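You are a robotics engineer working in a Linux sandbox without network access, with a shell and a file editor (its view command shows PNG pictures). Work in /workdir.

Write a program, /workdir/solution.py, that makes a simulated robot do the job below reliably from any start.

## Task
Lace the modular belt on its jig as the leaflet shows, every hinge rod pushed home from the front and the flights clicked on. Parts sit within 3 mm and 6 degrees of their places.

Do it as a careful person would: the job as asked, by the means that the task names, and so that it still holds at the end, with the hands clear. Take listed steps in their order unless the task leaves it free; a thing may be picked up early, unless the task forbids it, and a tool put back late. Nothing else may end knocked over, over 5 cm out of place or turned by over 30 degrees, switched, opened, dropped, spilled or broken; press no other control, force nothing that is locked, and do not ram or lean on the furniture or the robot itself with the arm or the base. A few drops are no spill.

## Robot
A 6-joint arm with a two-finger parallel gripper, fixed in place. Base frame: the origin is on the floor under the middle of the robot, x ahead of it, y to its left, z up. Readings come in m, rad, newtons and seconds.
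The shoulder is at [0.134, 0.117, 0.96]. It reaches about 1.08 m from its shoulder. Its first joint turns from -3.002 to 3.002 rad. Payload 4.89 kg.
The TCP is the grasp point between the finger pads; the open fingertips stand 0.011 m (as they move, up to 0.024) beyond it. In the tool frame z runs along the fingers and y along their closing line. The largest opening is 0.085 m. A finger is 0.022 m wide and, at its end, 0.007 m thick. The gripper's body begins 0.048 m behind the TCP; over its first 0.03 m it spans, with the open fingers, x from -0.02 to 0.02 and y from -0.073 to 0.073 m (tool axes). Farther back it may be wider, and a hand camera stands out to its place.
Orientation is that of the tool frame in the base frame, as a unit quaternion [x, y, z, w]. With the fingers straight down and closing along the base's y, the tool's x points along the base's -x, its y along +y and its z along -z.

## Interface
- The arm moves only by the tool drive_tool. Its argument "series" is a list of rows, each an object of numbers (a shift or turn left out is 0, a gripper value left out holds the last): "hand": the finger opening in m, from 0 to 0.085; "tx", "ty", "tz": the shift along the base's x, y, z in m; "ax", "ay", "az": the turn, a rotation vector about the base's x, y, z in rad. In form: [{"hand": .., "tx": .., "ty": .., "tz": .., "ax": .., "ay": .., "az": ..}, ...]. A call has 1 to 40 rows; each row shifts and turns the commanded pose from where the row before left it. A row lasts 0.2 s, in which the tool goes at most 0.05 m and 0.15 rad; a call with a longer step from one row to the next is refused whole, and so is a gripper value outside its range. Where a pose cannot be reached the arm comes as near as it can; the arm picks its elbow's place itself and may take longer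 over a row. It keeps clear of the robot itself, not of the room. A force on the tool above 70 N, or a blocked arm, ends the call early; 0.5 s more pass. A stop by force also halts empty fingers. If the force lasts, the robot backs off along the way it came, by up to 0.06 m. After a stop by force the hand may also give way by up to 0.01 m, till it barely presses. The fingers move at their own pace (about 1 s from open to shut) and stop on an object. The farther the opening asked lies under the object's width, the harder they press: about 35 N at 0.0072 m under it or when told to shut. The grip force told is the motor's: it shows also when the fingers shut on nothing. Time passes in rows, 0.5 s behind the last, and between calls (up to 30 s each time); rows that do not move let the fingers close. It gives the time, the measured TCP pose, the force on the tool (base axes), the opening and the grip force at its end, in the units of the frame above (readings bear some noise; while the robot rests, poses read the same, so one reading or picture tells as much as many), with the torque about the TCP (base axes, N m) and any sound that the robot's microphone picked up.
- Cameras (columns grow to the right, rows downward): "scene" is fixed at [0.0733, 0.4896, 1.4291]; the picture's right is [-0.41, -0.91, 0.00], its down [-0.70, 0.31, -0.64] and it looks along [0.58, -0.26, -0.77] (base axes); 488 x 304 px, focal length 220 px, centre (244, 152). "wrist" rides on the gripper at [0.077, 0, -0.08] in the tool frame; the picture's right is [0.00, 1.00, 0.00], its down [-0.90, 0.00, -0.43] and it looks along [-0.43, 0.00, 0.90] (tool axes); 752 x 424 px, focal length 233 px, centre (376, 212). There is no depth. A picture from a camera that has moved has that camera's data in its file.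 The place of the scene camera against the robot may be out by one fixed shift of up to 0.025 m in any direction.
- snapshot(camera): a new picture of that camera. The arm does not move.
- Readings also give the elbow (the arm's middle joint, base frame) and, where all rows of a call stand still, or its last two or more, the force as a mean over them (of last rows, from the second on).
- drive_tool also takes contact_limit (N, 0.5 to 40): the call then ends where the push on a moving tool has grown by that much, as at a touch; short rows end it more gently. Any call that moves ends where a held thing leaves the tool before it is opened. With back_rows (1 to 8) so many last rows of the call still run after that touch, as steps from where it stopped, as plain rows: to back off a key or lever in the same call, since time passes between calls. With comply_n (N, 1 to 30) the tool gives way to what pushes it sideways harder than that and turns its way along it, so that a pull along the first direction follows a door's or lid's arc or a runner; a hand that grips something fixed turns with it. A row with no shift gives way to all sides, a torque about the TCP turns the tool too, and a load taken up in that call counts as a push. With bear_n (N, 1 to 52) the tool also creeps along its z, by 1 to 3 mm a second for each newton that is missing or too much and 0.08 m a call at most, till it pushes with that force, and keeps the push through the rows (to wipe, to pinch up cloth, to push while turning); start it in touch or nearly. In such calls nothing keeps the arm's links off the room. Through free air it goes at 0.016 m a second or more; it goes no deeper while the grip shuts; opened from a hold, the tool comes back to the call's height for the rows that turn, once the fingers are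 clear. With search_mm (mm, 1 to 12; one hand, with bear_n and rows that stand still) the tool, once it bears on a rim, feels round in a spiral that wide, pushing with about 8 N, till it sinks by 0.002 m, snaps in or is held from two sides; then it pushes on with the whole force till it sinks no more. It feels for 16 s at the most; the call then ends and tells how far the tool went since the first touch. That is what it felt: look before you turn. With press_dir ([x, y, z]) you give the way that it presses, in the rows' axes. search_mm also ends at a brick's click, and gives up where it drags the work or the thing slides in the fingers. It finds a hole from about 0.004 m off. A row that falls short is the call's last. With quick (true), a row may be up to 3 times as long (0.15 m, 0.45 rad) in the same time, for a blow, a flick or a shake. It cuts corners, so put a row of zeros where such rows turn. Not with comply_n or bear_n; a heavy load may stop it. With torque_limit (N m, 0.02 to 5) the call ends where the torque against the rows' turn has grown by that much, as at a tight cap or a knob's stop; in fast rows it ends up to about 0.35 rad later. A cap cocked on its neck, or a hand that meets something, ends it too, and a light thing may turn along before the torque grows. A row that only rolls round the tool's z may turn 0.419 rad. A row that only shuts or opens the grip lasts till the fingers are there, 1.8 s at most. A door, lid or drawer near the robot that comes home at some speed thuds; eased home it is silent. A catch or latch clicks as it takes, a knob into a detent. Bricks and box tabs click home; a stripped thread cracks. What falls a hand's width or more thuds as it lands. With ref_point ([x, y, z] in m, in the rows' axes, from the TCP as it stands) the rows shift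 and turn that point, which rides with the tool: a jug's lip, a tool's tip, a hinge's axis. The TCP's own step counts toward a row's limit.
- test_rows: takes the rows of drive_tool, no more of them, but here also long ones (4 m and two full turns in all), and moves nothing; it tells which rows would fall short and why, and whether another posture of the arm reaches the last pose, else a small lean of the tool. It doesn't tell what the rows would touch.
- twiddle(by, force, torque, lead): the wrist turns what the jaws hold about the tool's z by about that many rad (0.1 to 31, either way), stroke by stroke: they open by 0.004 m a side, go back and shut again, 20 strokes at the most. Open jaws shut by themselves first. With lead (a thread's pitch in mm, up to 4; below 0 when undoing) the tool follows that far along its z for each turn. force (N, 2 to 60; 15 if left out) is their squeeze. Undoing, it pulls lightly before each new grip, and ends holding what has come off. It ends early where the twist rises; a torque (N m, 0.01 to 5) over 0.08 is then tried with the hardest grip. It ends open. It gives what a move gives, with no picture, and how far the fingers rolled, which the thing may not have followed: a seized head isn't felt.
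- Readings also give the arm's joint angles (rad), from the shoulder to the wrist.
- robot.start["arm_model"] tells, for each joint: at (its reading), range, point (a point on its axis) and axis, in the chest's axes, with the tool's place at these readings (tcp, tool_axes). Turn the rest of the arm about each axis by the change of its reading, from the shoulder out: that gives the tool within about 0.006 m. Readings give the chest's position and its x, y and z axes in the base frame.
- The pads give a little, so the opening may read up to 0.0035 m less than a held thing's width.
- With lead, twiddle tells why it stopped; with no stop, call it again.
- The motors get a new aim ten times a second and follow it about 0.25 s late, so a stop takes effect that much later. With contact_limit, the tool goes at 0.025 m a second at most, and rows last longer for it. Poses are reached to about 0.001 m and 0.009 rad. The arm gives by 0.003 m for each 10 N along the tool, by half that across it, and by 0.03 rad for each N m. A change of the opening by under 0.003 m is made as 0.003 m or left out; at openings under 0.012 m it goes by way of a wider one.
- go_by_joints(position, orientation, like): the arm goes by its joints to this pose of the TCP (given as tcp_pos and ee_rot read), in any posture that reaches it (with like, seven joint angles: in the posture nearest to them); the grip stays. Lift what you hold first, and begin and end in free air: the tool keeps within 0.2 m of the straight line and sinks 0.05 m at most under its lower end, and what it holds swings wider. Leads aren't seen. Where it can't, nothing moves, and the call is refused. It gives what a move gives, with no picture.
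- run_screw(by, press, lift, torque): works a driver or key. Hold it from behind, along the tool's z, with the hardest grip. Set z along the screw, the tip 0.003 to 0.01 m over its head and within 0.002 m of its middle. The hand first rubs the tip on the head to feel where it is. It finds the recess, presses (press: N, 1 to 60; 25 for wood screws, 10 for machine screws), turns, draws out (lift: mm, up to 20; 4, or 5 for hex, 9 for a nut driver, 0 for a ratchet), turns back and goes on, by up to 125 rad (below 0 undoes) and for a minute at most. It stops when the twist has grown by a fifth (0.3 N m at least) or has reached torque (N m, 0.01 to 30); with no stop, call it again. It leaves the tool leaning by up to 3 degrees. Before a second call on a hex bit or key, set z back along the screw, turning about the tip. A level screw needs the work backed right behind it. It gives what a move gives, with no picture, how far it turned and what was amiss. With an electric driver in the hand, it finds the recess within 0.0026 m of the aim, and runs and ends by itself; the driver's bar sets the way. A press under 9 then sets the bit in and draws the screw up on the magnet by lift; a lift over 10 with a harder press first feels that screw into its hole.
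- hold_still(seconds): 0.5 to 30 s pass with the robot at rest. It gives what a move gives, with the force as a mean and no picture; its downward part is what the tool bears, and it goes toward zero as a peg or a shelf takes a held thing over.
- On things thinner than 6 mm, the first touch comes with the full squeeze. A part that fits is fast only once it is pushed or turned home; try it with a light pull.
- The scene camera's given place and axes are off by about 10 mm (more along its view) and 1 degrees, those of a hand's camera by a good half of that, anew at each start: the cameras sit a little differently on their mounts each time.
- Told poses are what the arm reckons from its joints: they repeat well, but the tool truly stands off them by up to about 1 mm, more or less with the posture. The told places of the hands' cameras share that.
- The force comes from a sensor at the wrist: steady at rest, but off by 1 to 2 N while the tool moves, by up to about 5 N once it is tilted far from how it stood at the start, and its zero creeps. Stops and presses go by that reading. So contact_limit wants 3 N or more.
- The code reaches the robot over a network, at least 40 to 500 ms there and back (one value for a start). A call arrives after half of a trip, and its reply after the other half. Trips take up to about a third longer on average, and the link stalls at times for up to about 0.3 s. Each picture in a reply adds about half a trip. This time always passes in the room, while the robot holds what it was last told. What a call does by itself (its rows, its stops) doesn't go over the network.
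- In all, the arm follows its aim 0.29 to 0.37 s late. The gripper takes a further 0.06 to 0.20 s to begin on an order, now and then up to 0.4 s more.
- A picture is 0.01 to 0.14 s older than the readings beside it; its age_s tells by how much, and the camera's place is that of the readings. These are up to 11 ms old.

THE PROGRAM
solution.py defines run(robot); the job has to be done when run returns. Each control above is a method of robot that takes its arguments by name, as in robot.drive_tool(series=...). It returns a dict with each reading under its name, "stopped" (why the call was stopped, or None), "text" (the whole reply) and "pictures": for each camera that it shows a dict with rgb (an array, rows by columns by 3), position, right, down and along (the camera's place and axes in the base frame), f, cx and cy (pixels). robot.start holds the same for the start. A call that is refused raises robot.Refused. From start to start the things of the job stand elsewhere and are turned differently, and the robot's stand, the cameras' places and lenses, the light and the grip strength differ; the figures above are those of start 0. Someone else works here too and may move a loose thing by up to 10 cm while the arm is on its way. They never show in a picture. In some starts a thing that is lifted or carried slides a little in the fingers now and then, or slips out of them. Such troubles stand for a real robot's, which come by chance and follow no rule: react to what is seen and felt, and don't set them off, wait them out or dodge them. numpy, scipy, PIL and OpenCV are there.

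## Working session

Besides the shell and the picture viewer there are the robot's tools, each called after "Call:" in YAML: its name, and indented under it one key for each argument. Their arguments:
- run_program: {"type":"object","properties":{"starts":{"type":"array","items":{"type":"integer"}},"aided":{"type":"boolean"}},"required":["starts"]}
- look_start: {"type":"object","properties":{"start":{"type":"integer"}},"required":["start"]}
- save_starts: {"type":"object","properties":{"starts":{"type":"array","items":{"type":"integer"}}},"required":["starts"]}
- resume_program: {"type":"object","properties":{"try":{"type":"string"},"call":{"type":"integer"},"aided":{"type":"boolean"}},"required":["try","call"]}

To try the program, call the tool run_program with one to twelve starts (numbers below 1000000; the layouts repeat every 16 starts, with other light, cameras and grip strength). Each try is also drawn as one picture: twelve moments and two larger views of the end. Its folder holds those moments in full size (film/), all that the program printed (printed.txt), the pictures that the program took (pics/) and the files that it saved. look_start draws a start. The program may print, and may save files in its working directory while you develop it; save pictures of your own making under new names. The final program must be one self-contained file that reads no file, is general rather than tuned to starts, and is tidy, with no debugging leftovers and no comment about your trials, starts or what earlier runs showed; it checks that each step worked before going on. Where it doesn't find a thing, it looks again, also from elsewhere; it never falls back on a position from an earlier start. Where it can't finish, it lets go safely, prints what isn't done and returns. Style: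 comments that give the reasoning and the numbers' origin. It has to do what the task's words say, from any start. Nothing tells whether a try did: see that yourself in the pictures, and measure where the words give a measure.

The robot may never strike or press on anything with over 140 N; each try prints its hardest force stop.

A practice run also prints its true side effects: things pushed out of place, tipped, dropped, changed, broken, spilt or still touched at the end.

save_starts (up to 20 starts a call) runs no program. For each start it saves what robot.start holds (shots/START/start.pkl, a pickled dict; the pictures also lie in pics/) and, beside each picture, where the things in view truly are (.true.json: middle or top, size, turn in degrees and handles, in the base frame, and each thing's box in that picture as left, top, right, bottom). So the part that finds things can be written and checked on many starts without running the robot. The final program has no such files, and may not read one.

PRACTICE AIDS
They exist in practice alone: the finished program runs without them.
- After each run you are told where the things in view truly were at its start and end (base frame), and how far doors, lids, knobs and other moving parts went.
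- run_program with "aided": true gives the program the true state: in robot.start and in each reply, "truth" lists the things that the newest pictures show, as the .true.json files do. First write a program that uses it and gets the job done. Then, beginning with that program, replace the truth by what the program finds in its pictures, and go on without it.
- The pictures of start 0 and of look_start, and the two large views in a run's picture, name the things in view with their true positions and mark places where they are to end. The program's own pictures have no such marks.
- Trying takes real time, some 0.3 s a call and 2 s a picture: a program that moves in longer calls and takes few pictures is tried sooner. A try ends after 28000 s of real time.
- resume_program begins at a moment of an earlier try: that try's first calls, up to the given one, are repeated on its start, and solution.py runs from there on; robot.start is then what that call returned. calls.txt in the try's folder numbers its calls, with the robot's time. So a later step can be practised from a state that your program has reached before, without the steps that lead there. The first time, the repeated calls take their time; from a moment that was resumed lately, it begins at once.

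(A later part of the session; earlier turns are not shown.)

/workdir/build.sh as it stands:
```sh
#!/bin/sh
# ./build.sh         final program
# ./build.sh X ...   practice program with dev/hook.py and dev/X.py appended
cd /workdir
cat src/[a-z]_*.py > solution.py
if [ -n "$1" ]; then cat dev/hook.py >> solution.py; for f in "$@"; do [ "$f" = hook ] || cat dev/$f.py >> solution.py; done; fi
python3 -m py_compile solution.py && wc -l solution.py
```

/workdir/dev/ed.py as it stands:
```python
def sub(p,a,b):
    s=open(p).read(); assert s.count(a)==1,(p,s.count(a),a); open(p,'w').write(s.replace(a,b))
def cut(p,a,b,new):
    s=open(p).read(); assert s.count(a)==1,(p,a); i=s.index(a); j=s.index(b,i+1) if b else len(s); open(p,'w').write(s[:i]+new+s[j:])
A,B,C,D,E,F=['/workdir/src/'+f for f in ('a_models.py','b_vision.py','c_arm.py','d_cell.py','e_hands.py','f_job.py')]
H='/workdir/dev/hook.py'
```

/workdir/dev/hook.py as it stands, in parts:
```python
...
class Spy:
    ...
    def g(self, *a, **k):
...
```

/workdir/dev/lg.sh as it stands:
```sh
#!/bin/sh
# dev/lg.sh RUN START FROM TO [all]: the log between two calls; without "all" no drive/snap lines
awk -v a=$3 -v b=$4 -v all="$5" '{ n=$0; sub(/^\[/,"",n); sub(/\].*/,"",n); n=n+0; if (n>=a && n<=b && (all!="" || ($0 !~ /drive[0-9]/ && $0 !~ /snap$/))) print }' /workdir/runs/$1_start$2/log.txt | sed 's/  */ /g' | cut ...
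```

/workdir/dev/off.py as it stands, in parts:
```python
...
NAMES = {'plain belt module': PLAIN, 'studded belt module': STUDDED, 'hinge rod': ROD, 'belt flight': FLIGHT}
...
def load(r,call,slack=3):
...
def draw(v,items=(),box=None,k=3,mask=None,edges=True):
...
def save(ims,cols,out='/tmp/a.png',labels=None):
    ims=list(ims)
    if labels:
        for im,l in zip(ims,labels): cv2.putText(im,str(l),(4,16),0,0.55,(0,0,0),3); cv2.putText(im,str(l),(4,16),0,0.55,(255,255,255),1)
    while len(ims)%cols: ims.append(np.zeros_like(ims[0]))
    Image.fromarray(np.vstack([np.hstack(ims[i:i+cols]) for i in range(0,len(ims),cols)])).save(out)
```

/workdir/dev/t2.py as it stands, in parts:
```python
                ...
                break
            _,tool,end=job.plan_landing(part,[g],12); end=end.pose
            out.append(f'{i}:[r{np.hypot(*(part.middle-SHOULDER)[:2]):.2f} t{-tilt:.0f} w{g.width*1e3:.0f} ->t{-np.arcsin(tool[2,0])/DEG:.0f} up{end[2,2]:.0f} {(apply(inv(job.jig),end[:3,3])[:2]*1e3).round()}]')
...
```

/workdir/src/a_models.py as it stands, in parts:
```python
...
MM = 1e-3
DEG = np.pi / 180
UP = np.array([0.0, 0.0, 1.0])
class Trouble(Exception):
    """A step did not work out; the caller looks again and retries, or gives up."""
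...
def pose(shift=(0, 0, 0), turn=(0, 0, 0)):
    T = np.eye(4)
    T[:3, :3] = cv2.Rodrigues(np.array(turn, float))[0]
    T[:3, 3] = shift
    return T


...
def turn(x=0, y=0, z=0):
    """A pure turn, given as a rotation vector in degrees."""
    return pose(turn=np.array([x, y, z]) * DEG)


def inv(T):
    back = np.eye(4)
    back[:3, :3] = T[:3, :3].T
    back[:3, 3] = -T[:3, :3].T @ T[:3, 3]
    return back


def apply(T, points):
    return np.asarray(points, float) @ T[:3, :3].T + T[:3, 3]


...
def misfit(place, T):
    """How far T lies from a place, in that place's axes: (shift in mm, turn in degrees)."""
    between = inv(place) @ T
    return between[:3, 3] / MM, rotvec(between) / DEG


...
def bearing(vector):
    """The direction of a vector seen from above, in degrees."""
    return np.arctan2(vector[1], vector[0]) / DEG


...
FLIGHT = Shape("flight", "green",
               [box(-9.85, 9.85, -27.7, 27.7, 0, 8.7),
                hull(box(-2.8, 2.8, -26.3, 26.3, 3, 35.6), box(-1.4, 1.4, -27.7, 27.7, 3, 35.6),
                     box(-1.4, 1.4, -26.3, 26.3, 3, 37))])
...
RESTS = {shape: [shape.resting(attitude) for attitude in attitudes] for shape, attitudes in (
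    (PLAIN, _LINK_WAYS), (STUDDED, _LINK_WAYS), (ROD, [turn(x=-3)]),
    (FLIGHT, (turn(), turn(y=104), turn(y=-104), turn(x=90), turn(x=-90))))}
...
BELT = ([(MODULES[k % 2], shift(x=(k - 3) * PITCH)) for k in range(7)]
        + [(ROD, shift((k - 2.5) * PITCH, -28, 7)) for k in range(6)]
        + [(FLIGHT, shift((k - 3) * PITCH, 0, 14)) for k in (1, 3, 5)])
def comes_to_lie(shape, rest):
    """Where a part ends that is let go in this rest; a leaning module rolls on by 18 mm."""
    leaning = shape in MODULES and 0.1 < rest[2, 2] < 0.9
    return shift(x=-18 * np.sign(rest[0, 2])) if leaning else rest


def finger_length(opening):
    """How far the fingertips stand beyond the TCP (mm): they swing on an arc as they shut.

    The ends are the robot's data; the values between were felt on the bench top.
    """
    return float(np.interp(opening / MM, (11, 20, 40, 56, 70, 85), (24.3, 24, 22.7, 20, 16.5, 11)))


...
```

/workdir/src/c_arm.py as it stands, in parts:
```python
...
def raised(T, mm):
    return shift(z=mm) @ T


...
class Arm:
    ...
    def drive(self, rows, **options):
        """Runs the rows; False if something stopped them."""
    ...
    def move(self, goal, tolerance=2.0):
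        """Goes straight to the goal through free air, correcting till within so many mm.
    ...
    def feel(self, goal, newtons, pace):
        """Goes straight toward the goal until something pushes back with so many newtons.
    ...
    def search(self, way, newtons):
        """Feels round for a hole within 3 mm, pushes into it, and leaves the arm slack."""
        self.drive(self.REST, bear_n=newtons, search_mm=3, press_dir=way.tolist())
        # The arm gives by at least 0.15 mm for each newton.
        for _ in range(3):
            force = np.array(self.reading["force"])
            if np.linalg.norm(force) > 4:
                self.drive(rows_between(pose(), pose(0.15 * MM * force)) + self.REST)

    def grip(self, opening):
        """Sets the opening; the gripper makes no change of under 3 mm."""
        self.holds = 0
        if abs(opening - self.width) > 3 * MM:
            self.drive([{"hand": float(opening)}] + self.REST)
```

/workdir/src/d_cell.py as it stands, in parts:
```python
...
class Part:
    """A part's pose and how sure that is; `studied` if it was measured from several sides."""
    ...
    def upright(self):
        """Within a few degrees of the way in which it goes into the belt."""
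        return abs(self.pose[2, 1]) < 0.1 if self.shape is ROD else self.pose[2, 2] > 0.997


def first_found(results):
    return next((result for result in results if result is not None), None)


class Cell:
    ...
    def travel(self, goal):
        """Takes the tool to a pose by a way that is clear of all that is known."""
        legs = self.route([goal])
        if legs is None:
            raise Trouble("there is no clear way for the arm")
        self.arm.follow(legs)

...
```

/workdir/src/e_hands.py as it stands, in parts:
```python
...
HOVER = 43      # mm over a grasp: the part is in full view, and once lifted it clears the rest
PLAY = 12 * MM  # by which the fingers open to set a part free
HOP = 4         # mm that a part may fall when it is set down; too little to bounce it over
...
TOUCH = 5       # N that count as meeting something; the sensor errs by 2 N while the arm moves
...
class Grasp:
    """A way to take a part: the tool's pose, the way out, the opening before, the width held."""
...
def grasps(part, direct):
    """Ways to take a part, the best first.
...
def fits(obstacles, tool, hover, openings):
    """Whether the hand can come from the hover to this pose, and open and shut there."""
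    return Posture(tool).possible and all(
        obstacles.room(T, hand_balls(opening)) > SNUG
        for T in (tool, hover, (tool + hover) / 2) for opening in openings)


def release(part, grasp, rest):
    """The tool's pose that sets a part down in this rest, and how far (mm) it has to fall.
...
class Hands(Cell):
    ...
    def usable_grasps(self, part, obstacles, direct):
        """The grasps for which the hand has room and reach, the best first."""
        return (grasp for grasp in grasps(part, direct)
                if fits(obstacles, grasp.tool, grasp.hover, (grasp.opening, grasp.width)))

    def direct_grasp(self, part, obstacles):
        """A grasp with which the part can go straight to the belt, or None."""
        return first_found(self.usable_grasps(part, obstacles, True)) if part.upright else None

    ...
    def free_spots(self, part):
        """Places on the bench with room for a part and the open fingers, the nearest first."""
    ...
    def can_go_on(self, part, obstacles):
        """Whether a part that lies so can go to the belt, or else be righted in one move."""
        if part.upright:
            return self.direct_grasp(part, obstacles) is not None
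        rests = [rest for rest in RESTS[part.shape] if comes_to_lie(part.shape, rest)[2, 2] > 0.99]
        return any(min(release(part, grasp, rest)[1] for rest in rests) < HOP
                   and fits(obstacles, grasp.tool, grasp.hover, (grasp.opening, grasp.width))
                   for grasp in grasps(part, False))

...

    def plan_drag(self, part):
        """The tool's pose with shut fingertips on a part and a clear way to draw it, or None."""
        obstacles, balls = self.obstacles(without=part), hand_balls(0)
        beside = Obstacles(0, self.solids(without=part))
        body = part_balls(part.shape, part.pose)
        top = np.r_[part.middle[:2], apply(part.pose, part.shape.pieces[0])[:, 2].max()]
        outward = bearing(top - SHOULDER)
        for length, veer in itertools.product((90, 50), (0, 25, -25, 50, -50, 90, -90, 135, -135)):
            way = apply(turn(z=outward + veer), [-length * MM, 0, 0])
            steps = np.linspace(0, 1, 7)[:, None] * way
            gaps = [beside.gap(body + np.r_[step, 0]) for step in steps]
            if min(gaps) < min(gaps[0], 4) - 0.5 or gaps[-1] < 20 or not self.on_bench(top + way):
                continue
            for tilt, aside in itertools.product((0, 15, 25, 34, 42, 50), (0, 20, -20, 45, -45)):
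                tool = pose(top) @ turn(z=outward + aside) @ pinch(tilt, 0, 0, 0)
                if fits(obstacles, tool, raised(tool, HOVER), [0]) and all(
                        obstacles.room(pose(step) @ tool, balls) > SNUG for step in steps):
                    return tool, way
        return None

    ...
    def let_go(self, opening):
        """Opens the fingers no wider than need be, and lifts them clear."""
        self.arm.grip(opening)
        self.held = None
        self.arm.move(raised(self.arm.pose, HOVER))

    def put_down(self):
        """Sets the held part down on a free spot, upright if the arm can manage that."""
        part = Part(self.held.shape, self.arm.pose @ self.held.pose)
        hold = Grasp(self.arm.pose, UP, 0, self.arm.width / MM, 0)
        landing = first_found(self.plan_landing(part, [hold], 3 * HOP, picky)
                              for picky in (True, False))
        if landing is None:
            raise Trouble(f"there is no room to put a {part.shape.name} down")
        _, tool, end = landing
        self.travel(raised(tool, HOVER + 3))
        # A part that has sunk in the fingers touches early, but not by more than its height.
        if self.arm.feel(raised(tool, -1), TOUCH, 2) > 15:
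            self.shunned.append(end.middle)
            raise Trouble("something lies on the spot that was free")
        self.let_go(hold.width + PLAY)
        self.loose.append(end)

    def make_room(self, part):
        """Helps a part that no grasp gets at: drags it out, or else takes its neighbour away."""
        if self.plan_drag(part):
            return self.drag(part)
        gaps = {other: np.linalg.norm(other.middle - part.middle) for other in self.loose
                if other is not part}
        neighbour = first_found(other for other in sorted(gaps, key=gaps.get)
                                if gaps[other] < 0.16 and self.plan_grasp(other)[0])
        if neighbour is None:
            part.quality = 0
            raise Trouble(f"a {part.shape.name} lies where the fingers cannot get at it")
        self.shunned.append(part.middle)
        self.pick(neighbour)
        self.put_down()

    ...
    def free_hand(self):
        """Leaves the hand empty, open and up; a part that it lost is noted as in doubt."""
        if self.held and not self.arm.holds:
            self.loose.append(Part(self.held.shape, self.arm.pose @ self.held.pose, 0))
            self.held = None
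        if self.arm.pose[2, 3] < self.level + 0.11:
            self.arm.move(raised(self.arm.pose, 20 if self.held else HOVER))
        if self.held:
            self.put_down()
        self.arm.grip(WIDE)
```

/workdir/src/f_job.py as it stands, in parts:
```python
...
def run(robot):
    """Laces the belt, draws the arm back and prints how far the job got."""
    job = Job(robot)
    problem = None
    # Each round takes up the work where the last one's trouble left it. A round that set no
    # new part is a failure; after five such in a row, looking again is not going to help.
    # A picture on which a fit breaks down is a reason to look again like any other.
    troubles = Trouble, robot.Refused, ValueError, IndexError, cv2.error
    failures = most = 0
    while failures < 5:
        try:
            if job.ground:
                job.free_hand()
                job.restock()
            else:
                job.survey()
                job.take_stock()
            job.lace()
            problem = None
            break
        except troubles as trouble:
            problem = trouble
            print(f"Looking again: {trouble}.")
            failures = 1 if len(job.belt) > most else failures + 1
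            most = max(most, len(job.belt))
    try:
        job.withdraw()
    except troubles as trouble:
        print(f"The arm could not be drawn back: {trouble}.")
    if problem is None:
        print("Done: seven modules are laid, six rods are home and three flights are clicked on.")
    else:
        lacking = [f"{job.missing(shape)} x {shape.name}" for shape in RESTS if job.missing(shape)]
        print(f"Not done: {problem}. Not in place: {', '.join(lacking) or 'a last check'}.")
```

```bash
cd /workdir && python3 - <<'E'
import sys; sys.path.insert(0,'dev')
from ed import *
sub(A,'''def finger_length(opening):''','''def righting(shape):
    """The rests that leave a part upright."""
    return [rest for rest in RESTS[shape] if comes_to_lie(shape, rest)[2, 2] > 0.99]


def finger_length(opening):''')
sub(C,'''        self.drive(self.REST, bear_n=newtons, search_mm=3, press_dir=way.tolist())
        # The arm gives by at least 0.15 mm for each newton.
        for _ in range(3):''','''        self.drive(self.REST, bear_n=newtons, search_mm=3, press_dir=way.tolist())
        self.relax()

    def relax(self):
        """Backs off what the tool presses on; the arm gives by at least 0.15 mm for each newton."""
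        for _ in range(3):''')
cut(E,'''        rests = [rest for rest in RESTS[part.shape] if comes_to_lie''','''    def plan_drag''','''        return any(min(release(part, grasp, rest)[1] for rest in righting(part.shape)) < HOP
                   and fits(obstacles, grasp.tool, grasp.hover, (grasp.opening, grasp.width))
                   for grasp in grasps(part, False))

    def plan_landing(self, part, choices, rests, most, picky=True):
        """Where to set a part down, taken with one of these grasps and falling `most` mm at most.

        Gives (grasp, the tool's pose, the part as it will lie), or None.
        """
        obstacles = self.obstacles(without=part)
        useful = functools.cache(lambda end: not picky or self.can_go_on(end, obstacles))
        yaws = bearing(self.jig[:, 0]) + np.array([0, 30, -30, 60, -60, 90])
        # The nearest spots, and a sample of the others: a leaning hand reaches only some.
        spots = self.free_spots(part)
        frames = [pose(spot) @ turn(z=yaw + back) for spot, yaw, back
                  in itertools.product(spots[:12] + spots[12::3], yaws, (0, 180))]
        for rest in rests[:1 if part.upright else None]:
            ends = [Part(part.shape, frame @ comes_to_lie(part.shape, rest)) for frame in frames]
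            for grasp in choices:
                tool, fall = release(part, grasp, rest)
                for frame, end in zip(frames, ends) if fall < most else ():
                    if fits(obstacles, frame @ tool, raised(frame @ tool, HOVER),
                            [grasp.width + PLAY]) and useful(end):
                        return grasp, frame @ tool, end
        return None

    def plan_grasp(self, part):
        """How to take a part (None if it can't be), and whether it can go straight to the belt.

        One that lies too far off, hemmed in or on its side is first set down somewhere better.
        """
        obstacles = self.obstacles(without=part)
        grasp = self.direct_grasp(part, obstacles)
        if grasp:
            return grasp, True
        usable = list(self.usable_grasps(part, obstacles, False))
        # If it has room enough to be righted where it lies, merely moving it would gain nothing.
        rests = righting(part.shape) if self.can_go_on(part, obstacles) else RESTS[part.shape]
        landing = first_found(self.plan_landing(part, usable, rests, most)
                              for most in (HOP, 2 * HOP))
        return landing and landing[0], False

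''')
cut(E,'''        part = Part(self.held.shape, self.arm.pose @ self.held.pose)
        hold =''','''    def make_room''','''        shape = self.held.shape
        # A part that has sunk in the fingers touches early, but not by more than its height.
        # An earlier touch means that the spot is taken; on two spots, that the part hangs askew.
        for second in (False, True):
            part = Part(shape, self.arm.pose @ self.held.pose)
            hold = Grasp(self.arm.pose, UP, 0, self.arm.width / MM, 0)
            landing = first_found(self.plan_landing(part, [hold], RESTS[shape], 3 * HOP, picky)
                                  for picky in (True, False))
            if landing is None:
                raise Trouble(f"there is no room to put a {shape.name} down")
            _, tool, end = landing
            self.travel(raised(tool, HOVER + 3))
            if self.arm.feel(raised(tool, -1), TOUCH, 2) < 15 or second:
                break
            self.shunned.append(end.middle)
            self.arm.move(raised(self.arm.pose, HOVER))
        self.let_go(hold.width + PLAY)
        self.loose.append(end)

''')
sub(E,'''            self.loose.append(Part(self.held.shape, self.arm.pose @ self.held.pose, 0))
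            self.held = None
        if self.arm.pose''','''            self.loose.append(Part(self.held.shape, self.arm.pose @ self.held.pose, 0))
            self.held = None
            # Fingers that slid off a rod's head may still pinch its shaft and press on the belt.
            self.arm.grip(self.arm.width + PLAY)
            self.arm.relax()
        if self.arm.pose''')
cut(F,'''    # Each round takes up''','''        try:
            if job.ground''','''    # Each round takes up the work where the last one's trouble left it. A round that set no
    # new part is a failure; after five such in a row, looking again is not going to help.
    # A picture on which a fit breaks down is a reason to look again like any other.
    troubles = Trouble, robot.Refused, ValueError, IndexError, cv2.error
    failures = 0
    for _ in range(2 * len(BELT)):
        before = len(job.belt)
''')
sub(F,'''            failures = 1 if len(job.belt) > most else failures + 1
            most = max(most, len(job.belt))
''','''            failures = 1 if len(job.belt) > before else failures + 1
            if failures == 5:
                break
''')
sub('/workdir/dev/t2.py','job.plan_landing(part,[g],12)','job.plan_landing(part,[g],RESTS[sh],12)')
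E
grep -n "plan_landing" dev/*.py; python3 dev/t2.py > /tmp/t2_after2.txt; cat /tmp/t2_after2.txt
cat > /tmp/p.py <<'E'
import sys; sys.path.insert(0,'/workdir/dev')
from off import *
import time
job,v=load('/workdir/runs/029_start53',734)
part=[p for p in job.loose if p.shape is FLIGHT][0]
def tilt(T): return -np.arcsin(np.clip(T[2,0],-1,1))/DEG
t=time.time(); g,d=job.plan_grasp(part); print(time.time()-t,tilt(g.tool),g.width)
_,tool,end=job.plan_landing(part,[g],RESTS[FLIGHT],12); print(tilt(tool),misfit(job.jig,end.pose))
E
python3 /tmp/p.py
```

```text
dev/t2.py:30:            _,tool,end=job.plan_landing(part,[g],RESTS[sh],12); end=end.pose
dev/t9.py:21:        _,tool,end=job.plan_landing(part,[g],12)
0 5.9s 2:o72z28 6:[r0.92 t13 w56 ->t13 up1 [-320.  180.]] 15:[r0.78 t0 w56 ->t0 up-0 [142. 140.]] 15:[r0.79 t40 w56 ->t-64 up1 [160. 140.]]
1 0.3s 
2 0.6s 4:FAIL r=1.025 6:[r1.01 t25 w56 ->t25 up1 [-360.   60.]]
4 1.0s 5:[r0.52 t0 w54 ->t0 up1 [-240.  -60.]] 6:FAIL r=0.939
5 1.4s 15:[r0.92 t13 w56 ->t13 up1 [320. 140.]]
6 5.6s 15:[r0.81 t0 w56 ->t0 up-0 [182. 180.]] 15:[r0.81 t40 w56 ->t-64 up1 [200. 180.]]
7 7.0s 5:[r0.77 t0 w54 ->t0 up1 [-240.  -60.]] 6:[r0.94 t13 w56 ->t13 up1 [-400.  -20.]] 15:[r0.79 t0 w56 ->t0 up-0 [222.  60.]] 15:[r0.79 t40 w56 ->t-64 up1 [240.  60.]]
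8 1.0s 5:FAIL r=1.013 6:[r0.94 t13 w56 ->t13 up1 [-280.  100.]]
9 3.7s 1:o72z28 15:[r0.69 t40 w56 ->t-64 up1 [280. 180.]]
10 1.3s 5:[r0.95 t13 w56 ->t13 up1 [-320.  100.]] 6:[r0.92 t13 w56 ->t13 up1 [-440.  -20.]] 13:o63z28
12 1.0s 5:[r0.93 t13 w56 ->t13 up1 [-240.  180.]]
13 0.8s 0:o72z28 6:FAIL r=0.946
14 0.7s 
15 6.7s 15:[r0.71 t-13 w56 ->t-13 up-0 [ 22. 140.]] 15:[r0.77 t40 w56 ->t-64 up1 [ 40. 140.]]
3.199899673461914 25.000000000000004 0.0197
-65.00000000000001 (array([ 80., 140., -24.]), array([ 0.02, -0.14, 60.  ]))
```

```bash
cd /workdir && dev/lg.sh 029 49 255 326 | grep -v "^\[[0-9]*\] \(rod\|flight\) q" | cut -c1-170 | tail -50; cat dev/hook.py
```

```text
[260] > let_go 0.022
[263] > fit_part 8
[263] > pick rod q=0.82 at [ 178.6 -109.4 -5.3] yaw -25.3 tilt 0
[264] > inspect rod q=0.82 at [ 178.6 -109.4 -5.3] yaw -25.3 tilt 0
[269] > push_rod 8
[271] held: steady 115/0.85 [-0.06 -0.09 0. -0. 0.02 -0.17] slid 119/0.88 [-0.37 -0.11 0.36 -0.01 0.1 -0.22] err [-0.12 -0.36 0.78] yaw -0.4 tilt 0
[274] > let_go 0.022
[277] seated 8 [1.69 0.33 0.03]
[277] > fit_part 9
[277] > pick rod q=0.78 at [210.6 -97.9 -5.3] yaw -25.3 tilt 0
[278] > inspect rod q=0.78 at [210.6 -97.9 -5.3] yaw -25.3 tilt 0
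[282] > push_rod 9
[284] held: steady 111/0.81 [-0.05 0.15 0.11 -0. 0.01 -0.09] slid 111/0.81 [-1.17 0.19 1.77 -0.01 -0.55 -0.02] err [-0.1 0.4 1.14] yaw -0.6 tilt 0
[290] > let_go 0.022
[293] > fit_part 10
[293] > pick rod q=0.76 at [242.6 -86.5 -5.3] yaw -25.3 tilt 0
[294] > inspect rod q=0.76 at [242.6 -86.5 -5.3] yaw -25.3 tilt 0
[298] > push_rod 10
[300] held: steady 120/0.88 [-0.12 0.03 -0.62 -0. 0.03 0.26] slid 121/0.89 [-0.67 0.04 0.01 -0.01 0.12 0.3 ] err [-1.09 -0.53 1.61] yaw 0.0 tilt 1
[306] > let_go 0.022
[309] > fit_part 11
[309] > pick rod q=0.75 at [274.6 -75.3 -5.3] yaw -25.2 tilt 0
[310] > inspect rod q=0.75 at [274.6 -75.3 -5.3] yaw -25.2 tilt 0
[314] > push_rod 11
[316] held: steady 116/0.85 [ 0. -0.15 0.27 0. -0.02 0.09] slid 116/0.85 [-1.01 -0.16 1.73 0. -0.35 0.06] err [-0.56 -0.19 0.75] yaw -0.8 tilt 1
[321] > let_go 0.022
[324] > fit_part 12
[324] > pick rod q=0.67 at [306.6 -64. -5.4] yaw -25.1 tilt 0
[325] > inspect rod q=0.67 at [306.6 -64. -5.4] yaw -25.1 tilt 0


# ======================================================= practice only: logging and state
import pickle, time, traceback, json as _json
np.set_printoptions(suppress=True, linewidth=200, precision=2)
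NAMES = {'plain belt module': PLAIN, 'studded belt module': STUDDED, 'hinge rod': ROD, 'belt flight': FLIGHT}
SHAPES = {s.name: s for s in RESTS}
LOG = dict(calls=0, pics=0, truth=None, job=None, depth=0)

LOGFILE = open('log.txt', 'w')
def say(*a):
    print(f"[{LOG['calls']}]" + '  ' * LOG['depth'], *a, flush=True, file=LOGFILE)

def jrel(T):
    job = LOG['job']
    if job is None or job.jig is None:
        return f"{T[:3, 3] * 1e3}"
    L = inv(job.jig) @ T
    return f"{(L[:3, 3] * 1e3).round(1)}"

class Spy:
    def __init__(self, robot):
        self.r, self.start = robot, robot.start
    def snapshot(self, camera):
        r = self.r.snapshot(camera=camera); LOG['calls'] += 1; LOG['pics'] += 1
        if 'truth' in r: LOG['truth'] = r['truth']
        job = LOG['job']
        if job is not None:
            pickle.dump(dict(state=state_of(job), tool=job.arm.pose, width=job.arm.width, truth=r.get('truth'),
                             pic={k: v for k, v in r['pictures'][camera].items() if k != 'rgb'}, n=LOG['pics']), open(f"s{LOG['calls']:03d}.pkl", 'wb'))
        say('snap')
        return r
    def drive_tool(self, series, **kw):
        r = self.r.drive_tool(series=series, **kw); LOG['calls'] += 1
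        extra = [l for l in r['text'].split('\n') if l.split(':')[0] not in ('t', 'tcp_pos', 'ee_rot', 'force', 'ft_torque', 'grip_width', 'grasp_force', 'joint angles', 'elbow', 'chest position', 'chest axes', 'truth', 'mean force', "joints allow a turn about the tool's z of")]
        T = pose(r['tcp_pos']); job = LOG['job']
        F = np.array(r['force']) if job is None or job.jig is None else np.array(r['force']) @ job.jig[:3, :3]
        say(f"drive{len(series)} {kw or ''} t={r['t']} p={jrel(T)} F={F.round(1)} w={r['grip_width'] * 1e3:.1f}/{r['grasp_force']}", ' | '.join(extra).replace(': the force on the tool changed by as much as was asked; the commanded pose now lies on the row\'s line, as far along as the tool got', '')[:400], '')
        return r
    def __getattr__(self, k):
        return getattr(self.r, k)

def state_of(job):
    d = {k: v for k, v in job.__dict__.items() if k not in ('robot', 'arm', 'loose', 'held', 'fits')}
    d['loose'] = [(p.shape.name, p.pose, p.quality, p.studied) for p in job.loose]
    d['held'] = job.held and (job.held.shape.name, job.held.pose, job.held.quality)
    return d

def restore(job, d):
    job.__dict__.update(d)
    job.loose = [Part(SHAPES[n], *r) for n, *r in d['loose']]
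    job.held = d['held'] and Part(SHAPES[d['held'][0]], *d['held'][1:])

def versus(part):
    th = LOG['truth']
    if th is None: return ''
    th = th['things'] if isinstance(th, dict) else th
    o = min([t for t in th if NAMES.get(t['name']) is part.shape], key=lambda t: np.linalg.norm(t['centre'] - part.middle), default=None)
    return '' if o is None else f"err {(part.middle - o['centre']) * 1e3} yaw {(bearing(part.pose[:, 1]) - 90 - o['yaw'] + 180) % 360 - 180:.1f} tilt {o.get('tilt')}"

def tell(part):
    return f"{part.shape.name} q={part.quality:.2f} at {jrel(pose(part.middle))} yaw {bearing(part.pose[:, 1]) - 90:.1f} tilt {np.arccos(np.clip(part.pose[2, 2], -1, 1)) / DEG:.0f}"

def trace(cls, name, after=None):
    if not hasattr(cls, name): return
    f = getattr(cls, name)
    def g(self, *a, **k):
        say('>', name, *[tell(x) if isinstance(x, Part) else x for x in a if isinstance(x, (int, float, str, Part))]); LOG['depth'] += 1
        before = self.held.pose.copy() if getattr(self, 'held', None) else None
        t0 = time.process_time()
        try:
            out = f(self, *a, **k)
            if after: after(self, out, before, *a)
            return out
        except Trouble as e:
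            say('!! Trouble in', name, ':', e); raise
        except Exception as e:
            say('!! Trouble in', name, ': BUG', repr(e), traceback.format_exc()); raise
        finally:
            LOG['depth'] -= 1
    setattr(cls, name, g)

def _held(s, o, before, *a):
    if s.held:
        d = s.held.pose @ inv(before); c = apply(before, s.held.shape.middle)
        P = Part(s.held.shape, s.arm.pose @ s.held.pose)
        say(f"held q={s.held.quality:.2f} moved {(apply(d, c) - c) * 1e3} rot {rotvec(d) / DEG}", versus(P))
trace(Job, 'calibrate', lambda s, o, b: say('jig', s.jig[:3, 3] * 1e3, bearing(s.jig[:, 0]), 'mount', s.mount[:3, 3] * 1e3, rotvec(s.mount) / DEG))
trace(Job, 'locate_leaflet', lambda s, o, b, *a: say('leaflet', jrel(s.leaflet), bearing(s.leaflet[:, 0])))
trace(Job, 'take_stock', lambda s, o, b, *a: [say(tell(p)) for p in s.loose])
trace(Job, 'inspect', lambda s, o, b, p, *a: say(tell(p), versus(p)))
_st = Job.study
def _study(self, shape, spot):
    say('> study', shape.name, jrel(pose(spot))); LOG['depth'] += 1
    try: p = _st(self, shape, spot)
    finally: LOG['depth'] -= 1
    say('  studied:', LOG.get('stray'), *([tell(p), versus(p)] if p else ['NOTHING'])); return p
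Job.study = _study
_fs = find_stray
def find_stray(*a):
    r = _fs(*a); LOG['stray'] = r and round(float(r[0]), 2); return r
_se = Job.seated
def _seated(self, view, index):
    r = _se(self, view, index)
    if r is None or np.linalg.norm(r) > 1.5: say('seated', index, r)
    return r
Job.seated = _seated
_ch = Job.check_held
_fit_init = Fit.__init__
def _fit_logged(self, *a, **k):
    _fit_init(self, *a, **k); LOG['fits'] = (LOG.get('fits', []) + [self])[-8:]
Fit.__init__ = _fit_logged
def _check_held(self):
    try:
        _ch(self)
    finally:
        a, b = (max(f, key=lambda fit: fit.count) for f in (LOG['fits'][:2], LOG['fits'][2:]))
        say(f"held: steady {a.count}/{a.support:.2f} {a.moved} slid {b.count}/{b.support:.2f} {b.moved}", versus(Part(self.held.shape, self.arm.pose @ self.held.pose)))
Job.check_held = _check_held
for _n in ('survey', 'pick', 'lay_module', 'push_rod', 'click_flight', 'fit_part', 'let_go', 'restage', 'put_down', 'drag', 'make_room', 'check_belt', 'free_hand', 'restock', 'press_home', 'clear_jig', 'withdraw', 'move_away'):
    trace(Job, _n)
_init = Job.__init__
def _new_init(self, robot):
    _init(self, robot); LOG['job'] = self
Job.__init__ = _new_init
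_run = run
def run(robot):
    t0 = time.process_time()
    global print
    _p = print; print = lambda *a, **k: _p(*a, **k) if 'file' in k else say('PRINT', *a)
    try:
        try: _run(Spy(robot))
        finally: print = _p
    except Exception:
        say(traceback.format_exc()); print(traceback.format_exc()[-100:])
    print('cpu', round(time.process_time() - t0), 'pics', LOG['pics'], 'belt', LOG['job'] and len(LOG['job'].belt))
```

```bash
cd /workdir && grep -h "contact_limit': 35" runs/029_start49/log.txt | sed 's/  */ /g' | cut -c1-150; echo; for r in runs/02[468]_start*; do echo -n "${r#runs/}: "; grep -h "drive3[0-9] {'contact_limit': 35" $r/log.txt | sed 's/  */ /g; s/\[ /[/g' | awk '{for(i=1;i<=NF;i++){if($i~/^p=/)y=$(i+1); if($i~/^F=/)f=$(i+1); if($i~/^w=/)w=$i}; printf "%s/%s/%s  ", y,f,substr(w,3)}'; echo; done; ls runs/029_start49/pics | sed -n '1,400p' | tail -50 | head -12; grep -n "^33[0-6]" runs/029_start49/calls.txt | cut -c1-250
```

```text
[259] drive34 {'contact_limit': 35} t=612.9 p=[-99. -37.8 23.3] F=[ 0.4 -17.1 4.4] w=10.8/18.6 
[273] drive34 {'contact_limit': 35} t=644.5 p=[-59.9 -37.9 23.8] F=[ 0.6 -17.2 2.9] w=10.8/18.1 
[289] drive35 {'contact_limit': 35} t=679.3 p=[-18.9 -38. 23.6] F=[ 3.1 -18.6 3.8] w=10.8/18.3 
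[305] drive35 {'contact_limit': 35} t=714.4 p=[ 21. -38. 23.5] F=[ 0.6 -19.9 4.3] w=10.8/17.8 
[320] drive34 {'contact_limit': 35} t=746.9 p=[ 60.3 -38.1 23.8] F=[ 3.3 -16.5 3.3] w=10.8/17.7 
[334] drive35 {'contact_limit': 35} t=778.1 p=[100.3 -37.5 24.6] F=[ 0.4 -21.6 8.4] w=5.2/7.7 
[368] drive12 {'contact_limit': 35} t=870.7 p=[ 20.7 -49.8 24.8] F=[ 3.6 -24.1 5.6] w=0.0/12.2 
[376] drive12 {'contact_limit': 35} t=888.9 p=[ 61. -49.8 24.6] F=[ 5.3 -23.2 5.4] w=0.0/11.9 

024_start100: -38.9/-20./10.8/29.6  -38.6/-25./10.8/29.9  -38.8/-22.8/10.8/29.3  -39.4/-23.6/10.8/30.5  -38.7/-24.1/10.8/29.9  -39./-24.3/10.8/29.7  
024_start101: -39./-18./10.9/33.1  -39.5/-20.5/10.9/29.6  -39.4/-18.8/10.9/37.4  -38.6/-23.3/10.9/29.7  -38.5/-26.8/10.9/37.0  -38.7/-18.9/10.9/29.1  
024_start102: -39.1/-19.9/10.8/29.9  -39.1/-22.5/10.8/27.3  -40.1/-19./10.8/34.0  -39.3/-23.8/10.8/27.0  -38.9/-18.5/10.8/34.1  -39.3/-18./10.8/27.7  
024_start103: -38.8/-19.2/10.9/22.9  -38.9/-18.9/10.9/27.1  -39.6/-19.5/10.9/27.6  -38.7/-23.2/10.9/27.6  -39.1/-19.5/10.9/27.3  -38.6/-24.6/10.9/27.9  
024_start96: -38.6/-23./10.9/31.7  -38.9/-22./10.9/32.0  -38.7/-23./10.9/31.3  -39.6/-20.5/10.9/32.0  -39.3/-21./10.9/25.8  -39.1/-20.3/10.9/26.1  
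024_start97: -37.4/-19.3/10.9/23.9  -38.2/-18.8/10.9/23.4  -38.2/-19.1/10.9/23.4  -38.4/-16.9/10.9/24.1  -38.6/-18.4/10.9/24.3  -38.1/-20.4/10.9/23.4  
024_start98: -38.5/-20.4/10.9/30.1  -39.1/-17.2/10.9/26.5  -38.3/-23.4/10.9/33.7  -38.5/-17.7/10.9/27.2  -38.4/-23.8/10.9/33.8  -38.4/-24.8/10.9/26.1  
024_start99: -38.5/-17.6/10.8/26.9  -39./-16.5/10.8/28.3  -38.1/-21.8/10.8/28.0  -38.2/-20.4/10.8/27.1  -39.5/-17.2/10.8/27.9  -38.3/-16.3/10.8/26.4  
026_start104: -38.7/-16.4/10.9/26.9  -38.3/-17.3/10.9/29.7  -38.8/-17.9/10.9/30.2  -38./-21.6/10.9/30.1  -38.2/-16.1/10.9/23.6  -38.7/-17.5/10.9/29.2  
026_start105: -39.4/-15.7/10.9/18.8  -38.3/-14.6/10.9/20.1  -37.9/-20.4/10.9/19.3  -37.9/-22.4/10.9/19.7  -38./-17./10.9/19.6  -38.2/-17.6/10.9/19.9  
026_start106: -38.4/-21.6/10.8/19.0  -38.6/-22.4/10.8/22.9  -39.1/-16.8/10.8/23.0  -38.4/-25./10.8/23.3  -38.8/-19.7/10.8/23.7  -38.7/-18.6/10.8/23.3  
026_start107: -38.7/-16.5/10.9/16.9  -38.5/-17.4/10.9/17.3  -38.5/-18.7/10.9/17.0  -38./-21.4/10.9/17.9  -38.4/-15.7/10.9/17.5  -37.7/-25./10.9/17.5  
026_start108: -38.6/-19.9/10.8/19.9  -38.7/-21.6/10.8/25.3  -38.6/-21.1/10.8/25.9  -38.4/-26.3/10.8/25.8  -39.2/-18.1/10.8/25.9  -39.2/-20.2/10.8/25.8  
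026_start109: -38.8/-16.8/10.8/25.7  -39.1/-21.4/10.8/32.6  -38.4/-18.5/10.8/26.0  -39.2/-18.6/10.8/32.4  -38.8/-17.7/10.8/26.0  -39.3/-22.7/10.8/33.2  
026_start110: -38.7/-16.3/10.8/21.1  -39./-15.8/10.8/20.2  -38.4/-23.1/10.8/20.5  -39./-15.8/10.8/20.6  -39.2/-18.8/10.8/20.5  -39./-22.3/10.8/20.2  
026_start111: -38./-22.2/10.8/28.9  -38.5/-18.3/10.8/33.3  -38.8/-18.4/10.8/26.5  -38.3/-21./10.8/33.5  -38.2/-21.9/10.8/27.2  -39./-24.5/10.8/34.0  
028_start112: -37.7/-18.2/10.8/19.0  -37.7/-20.9/10.8/22.7  -38.2/-19./10.8/23.0  -37.5/-23.3/10.8/23.2  -38.3/-18.8/10.8/23.1  -38.3/-17.7/10.8/23.4  
028_start113: -39./-21.8/10.8/26.2  -39.2/-21.5/10.8/26.5  -39.4/-18./10.8/26.4  -39./-21.3/10.8/27.0  -38.8/-23.6/10.8/26.2  -38.6/-25./10.8/26.7  
028_start114: -38.8/-18.7/10.8/25.1  -39.1/-18.9/10.8/31.0  -38.3/-23.2/10.8/24.8  -38.6/-19.5/10.8/30.5  -38.3/-22.8/10.8/31.7  -39.4/-18.5/10.8/25.3  
028_start115: -38.6/-20.6/10.9/16.2  -38.6/-20.6/10.9/16.0  -38.6/-21.5/10.9/15.7  -38.3/-23.6/10.9/16.1  -39./-16.6/11.2/16.3  -39.1/-17.3/10.9/15.8  
028_start116: -38.2/-16.3/10.9/21.2  -38.7/-16.6/10.9/24.5  -38.2/-18.4/10.9/25.2  -38.2/-18.4/10.9/24.5  -38.1/-22.5/10.9/24.5  -38.2/-19.4/10.9/24.4  
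028_start117: -37.7/-20.6/10.9/18.6  -37.9/-21.9/10.9/18.9  -38.1/-16.7/10.9/18.6  -37.8/-19.9/10.9/18.5  -37.6/-22.8/10.9/19.0  -38.2/-16.3/10.9/18.7  
028_start118: -38.6/-23.8/10.7/16.3  -38.5/-17.7/10.7/18.4  -38.3/-17.9/10.7/19.4  -38.3/-23.4/10.7/19.7  -38.9/-17.5/10.7/19.5  -38.9/-17.3/10.7/19.2  
028_start119: -38.5/-25.1/10.9/29.8  -38.8/-23.9/10.9/26.9  -38.8/-26./10.9/35.5  -39./-18.5/10.9/28.7  -39./-21./10.9/34.9  -39.8/-21.7/10.9/28.5  
028_start120: -38.3/-19./10.9/31.8  -38.6/-21.9/10.9/28.2  -39.1/-18.9/10.9/36.2  -39./-18.6/10.9/27.7  -39.5/-18.7/10.9/34.9  -38.9/-22.4/10.9/27.9  
028_start121: -38.4/-17.5/10.9/29.7  -38.8/-21.8/10.9/33.6  -38.6/-17./10.9/27.7  -39.8/-21.7/10.9/34.2  -38.8/-19.3/10.9/28.0  -39.3/-21.3/10.9/33.9  
028_start122: -38.5/-20.9/10.9/18.6  -38.1/-19.4/10.9/19.9  -38.3/-22.8/10.9/20.7  -38.3/-19.6/10.9/20.5  -38./-18.2/10.9/21.1  -38./-22.9/10.9/20.4  
028_start123: -37.8/-21.6/10.8/20.1  -39.5/-16.4/10.8/20.9  -38.6/-20.7/10.8/21.3  -39.8/-19.6/10.8/21.0  -38.5/-22.6/10.8/21.4  -38.5/-24.4/10.8/21.3  
340_wrist.json
340_wrist.png
345_wrist.json
345_wrist.png
355_wrist.json
355_wrist.png
357_wrist.json
357_wrist.png
362_wrist.json
362_wrist.png
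370_wrist.json
370_wrist.png
330:330 764.2 s drive_tool
331:331 767.4 s drive_tool
332:332 767.6 s snapshot
333:333 770.3 s drive_tool
334:334 778.1 s drive_tool
335:335 780.0 s drive_tool
336:336 781.4 s drive_tool
```

```bash
cd /workdir && cat > /tmp/q2.py <<'E'
import sys; sys.path.insert(0,'/workdir/dev')
from off import *
ims=[];labs=[]
for c in (316,323,332,339):
    job,v=load('/workdir/runs/029_start49',c)
    ims.append(draw(v,[],(226,40,526,280),2)); labs.append(c)
    th=v.truth['things'] if isinstance(v.truth,dict) else v.truth
    print(c,[(t['name'][:7],(apply(inv(job.jig),t['centre'])*1e3).round(1).tolist(),t['yaw'],t.get('tilt')) for t in th if t['name'] in NAMES and 30<apply(inv(job.jig),t['centre'])[0]*1e3<130])
save(ims,2,labels=labs)
E
python3 /tmp/q2.py
```

```text
316 [('plain b', [40.1, 0.7, 6.0], -45.0, 0), ('studded', [79.7, 0.6, 9.0], -46.0, 0), ('plain b', [119.3, 0.5, 6.0], -45.0, 0), ('hinge r', [59.8, -65.8, 34.0], -44.0, 1)]Traceback (most recent call last):
  File "/tmp/q2.py", line 5, in <module>
    job,v=load('/workdir/runs/029_start49',c)
          ~~~~^^^^^^^^^^^^^^^^^^^^^^^^^^^^^^^
  File "/workdir/dev/off.py", line 12, in load
    r=rundir(r); d=pk(f'{r}/s{call:03d}.pkl')
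                   ~~^^^^^^^^^^^^^^^^^^^^^^^^
  File "/workdir/dev/util.py", line 33, in pk
    return pickle.load(open(path,'rb'))
                       ~~~~^^^^^^^^^^^
FileNotFoundError: [Errno 2] No such file or directory: '/workdir/runs/029_start49/s323.pkl'
```

View /tmp/a.png

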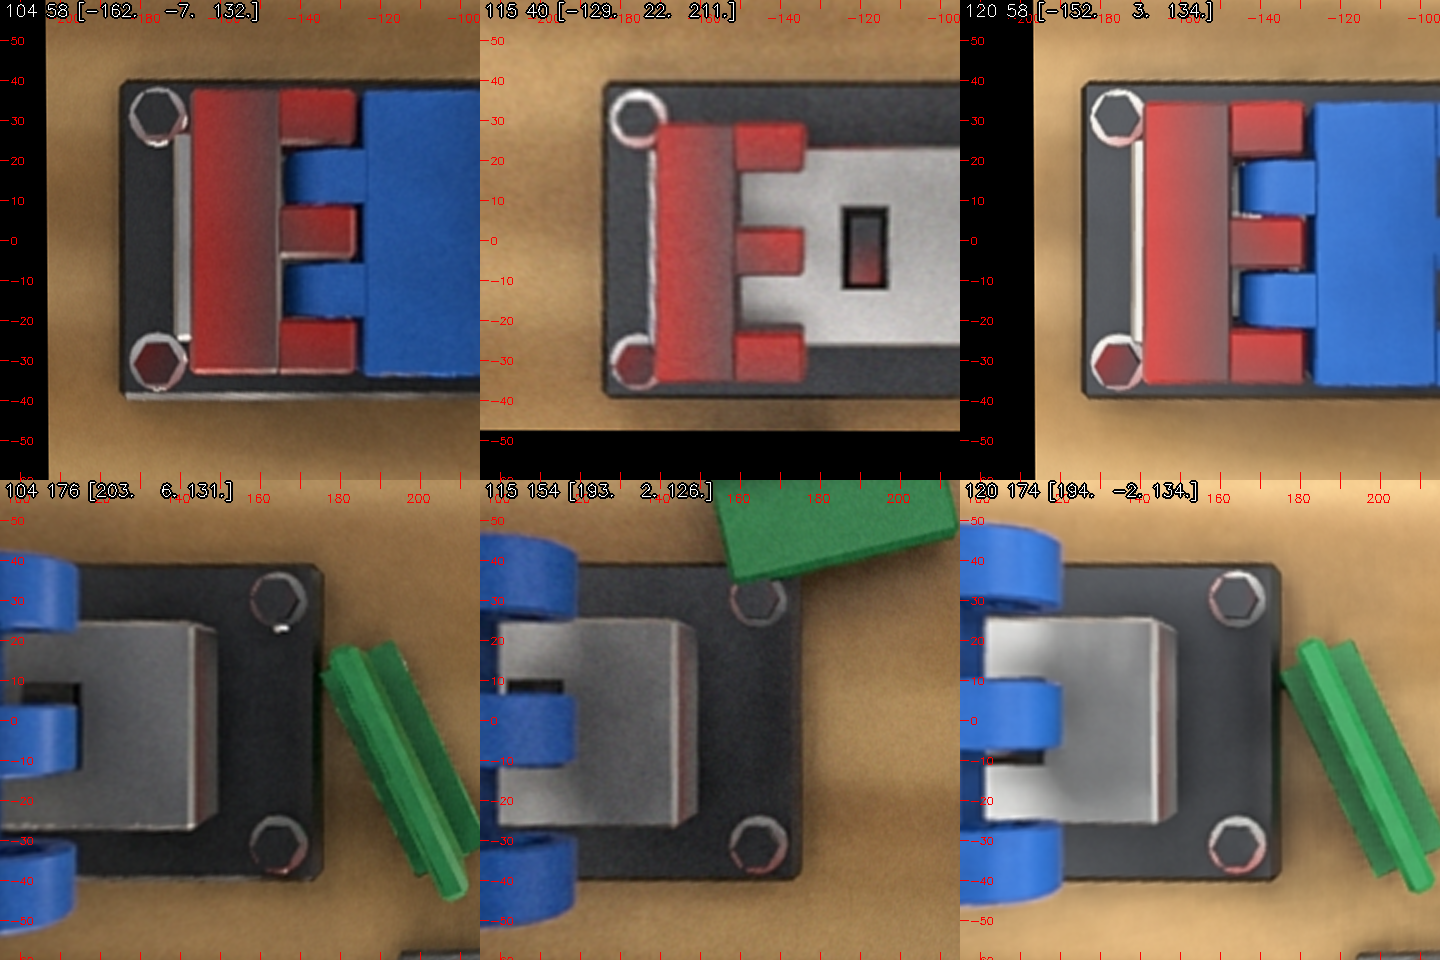

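```bash
cd /workdir && sed -i 's/(316,323,332,339)/(316,324,332,339)/' /tmp/q2.py && python3 /tmp/q2.py; dev/lg.sh 029 49 308 335 all | grep drive | cut -c1-130
```

```text
316 [('plain b', [40.1, 0.7, 6.0], -45.0, 0), ('studded', [79.7, 0.6, 9.0], -46.0, 0), ('plain b', [119.3, 0.5, 6.0], -45.0, 0), ('hinge r', [59.8, -65.8, 34.0], -44.0, 1)]
324 [('plain b', [40.1, 0.7, 6.0], -43.0, 0), ('studded', [79.7, 0.6, 9.0], -45.0, 0), ('plain b', [119.3, 0.5, 6.0], -45.0, 0), ('hinge r', [60.6, -5.7, 5.0], -44.0, 0)]
332 [('plain b', [40.1, 0.7, 6.0], -43.0, 0), ('studded', [79.7, 0.6, 9.0], -45.0, 0), ('plain b', [119.3, 0.5, 6.0], -45.0, 0), ('hinge r', [100.8, -65.9, 34.0], -45.0, 1)]
339 [('plain b', [40.1, 0.7, 6.0], -44.0, 0), ('studded', [77.6, 1.3, 17.0], -45.0, 22), ('plain b', [118.6, 5.5, 14.0], -41.0, 19), ('hinge r', [59.9, -6.4, 6.0], -44.0, 25), ('hinge r', [98.0, -60.2, -16.0], -32.0, 30)]
[308] drive5 t=719.5 p=[ 21.9 -36.9 67.1] F=[-0.1 -0.4 -0.4] w=22.0/0.0 
[310] drive13 t=723.4 p=[ 285.8 -107.3 55.1] F=[ 0.4 -0.4 0.3] w=21.6/0.1 
[312] drive11 {'contact_limit': 5} t=726.7 p=[ 286.1 -106.7 11.8] F=[ 0.4 -0.2 0.2] w=21.6/0.0 
[313] drive3 t=728.6 p=[ 286.1 -106.7 11.9] F=[ 0.5 -0.2 0.6] w=10.8/17.8 
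[314] drive5 t=730.4 p=[ 285.6 -107.7 55. ] F=[ 0.4 -0.1 -0.7] w=10.8/17.3 
[315] drive12 t=733.7 p=[ 59.4 -100.1 52.3] F=[ 0.7 -0.3 0.3] w=10.8/16.7 
[317] drive7 {'contact_limit': 5} t=736.3 p=[ 60.2 -100.2 25. ] F=[ 0.1 -0.8 0.3] w=10.8/17.7 
[318] drive3 t=737.8 p=[ 60.2 -100.2 23.7] F=[ 0.4 -0.6 0.3] w=10.8/17.9 
[319] drive3 t=739.3 p=[ 60.2 -100.1 24.7] F=[ 0.4 -0.6 0.4] w=10.8/17.9 
[320] drive34 {'contact_limit': 35} t=746.9 p=[ 60.3 -38.1 23.8] F=[ 3.3 -16.5 3.3] w=10.8/17.7 
[321] drive3 t=748.4 p=[ 60.5 -39.2 24. ] F=[ 0.2 -0.6 0.1] w=10.8/17.4 
[322] drive3 t=750.0 p=[ 60.5 -39.2 24. ] F=[ 0.4 -0.8 0.3] w=21.6/0.0 
[323] drive5 t=751.9 p=[ 60.2 -38.3 66.8] F=[ 0.2 -0.4 0.1] w=21.6/0.0 
[325] drive13 t=755.7 p=[318.6 -97. 55.2] F=[-0. -0.3 0.4] w=21.6/0.1 
[327] drive3 t=757.5 p=[318.3 -94.9 54.8] F=[ 0.3 -0.4 0.4] w=21.6/0.0 
[328] drive11 {'contact_limit': 5} t=760.5 p=[317.2 -95.9 11.5] F=[ 0.2 -0.2 0.3] w=21.6/0.1 
[329] drive3 t=762.3 p=[317.3 -95.9 11.6] F=[ 0.7 -0. 0.6] w=10.8/17.8 
[330] drive5 t=764.2 p=[318.2 -95.8 55.5] F=[ 0.2 -0.4 -0.3] w=10.8/18.0 
[331] drive12 t=767.4 p=[ 100. -100.4 51.5] F=[ 0.6 -0.5 0.5] w=10.8/17.4 
[333] drive8 {'contact_limit': 5} t=770.3 p=[ 99.7 -100.6 23.5] F=[-0.1 -0.2 0.4] w=10.8/17.7 
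[334] drive35 {'contact_limit': 35} t=778.1 p=[100.3 -37.5 24.6] F=[ 0.4 -21.6 8.4] w=5.2/7.7 
[335] drive5 t=780.0 p=[ 99. -31.7 65. ] F=[-3.8 0. -2.3] w=5.6/7.3 
```

View /tmp/a.png

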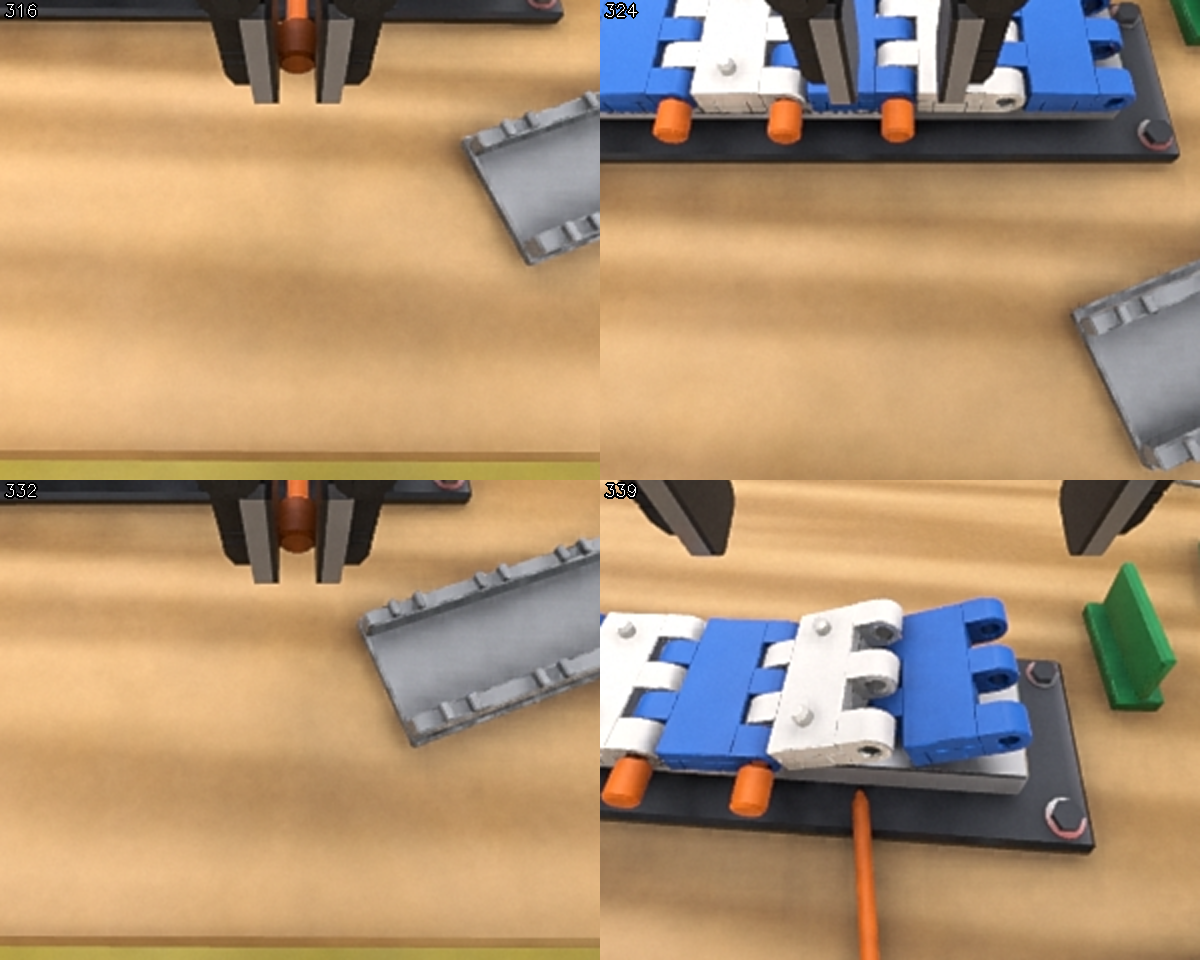

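```bash
cd /workdir && sed -i 's/job.plan_landing(part,\[g\],12)/job.plan_landing(part,[g],RESTS[part.shape],12)/' dev/t9.py; echo /workdir/runs/029_start49/s332.pkl > dev/resume.txt && ./build.sh x7
```

```text
2077 solution.py
```

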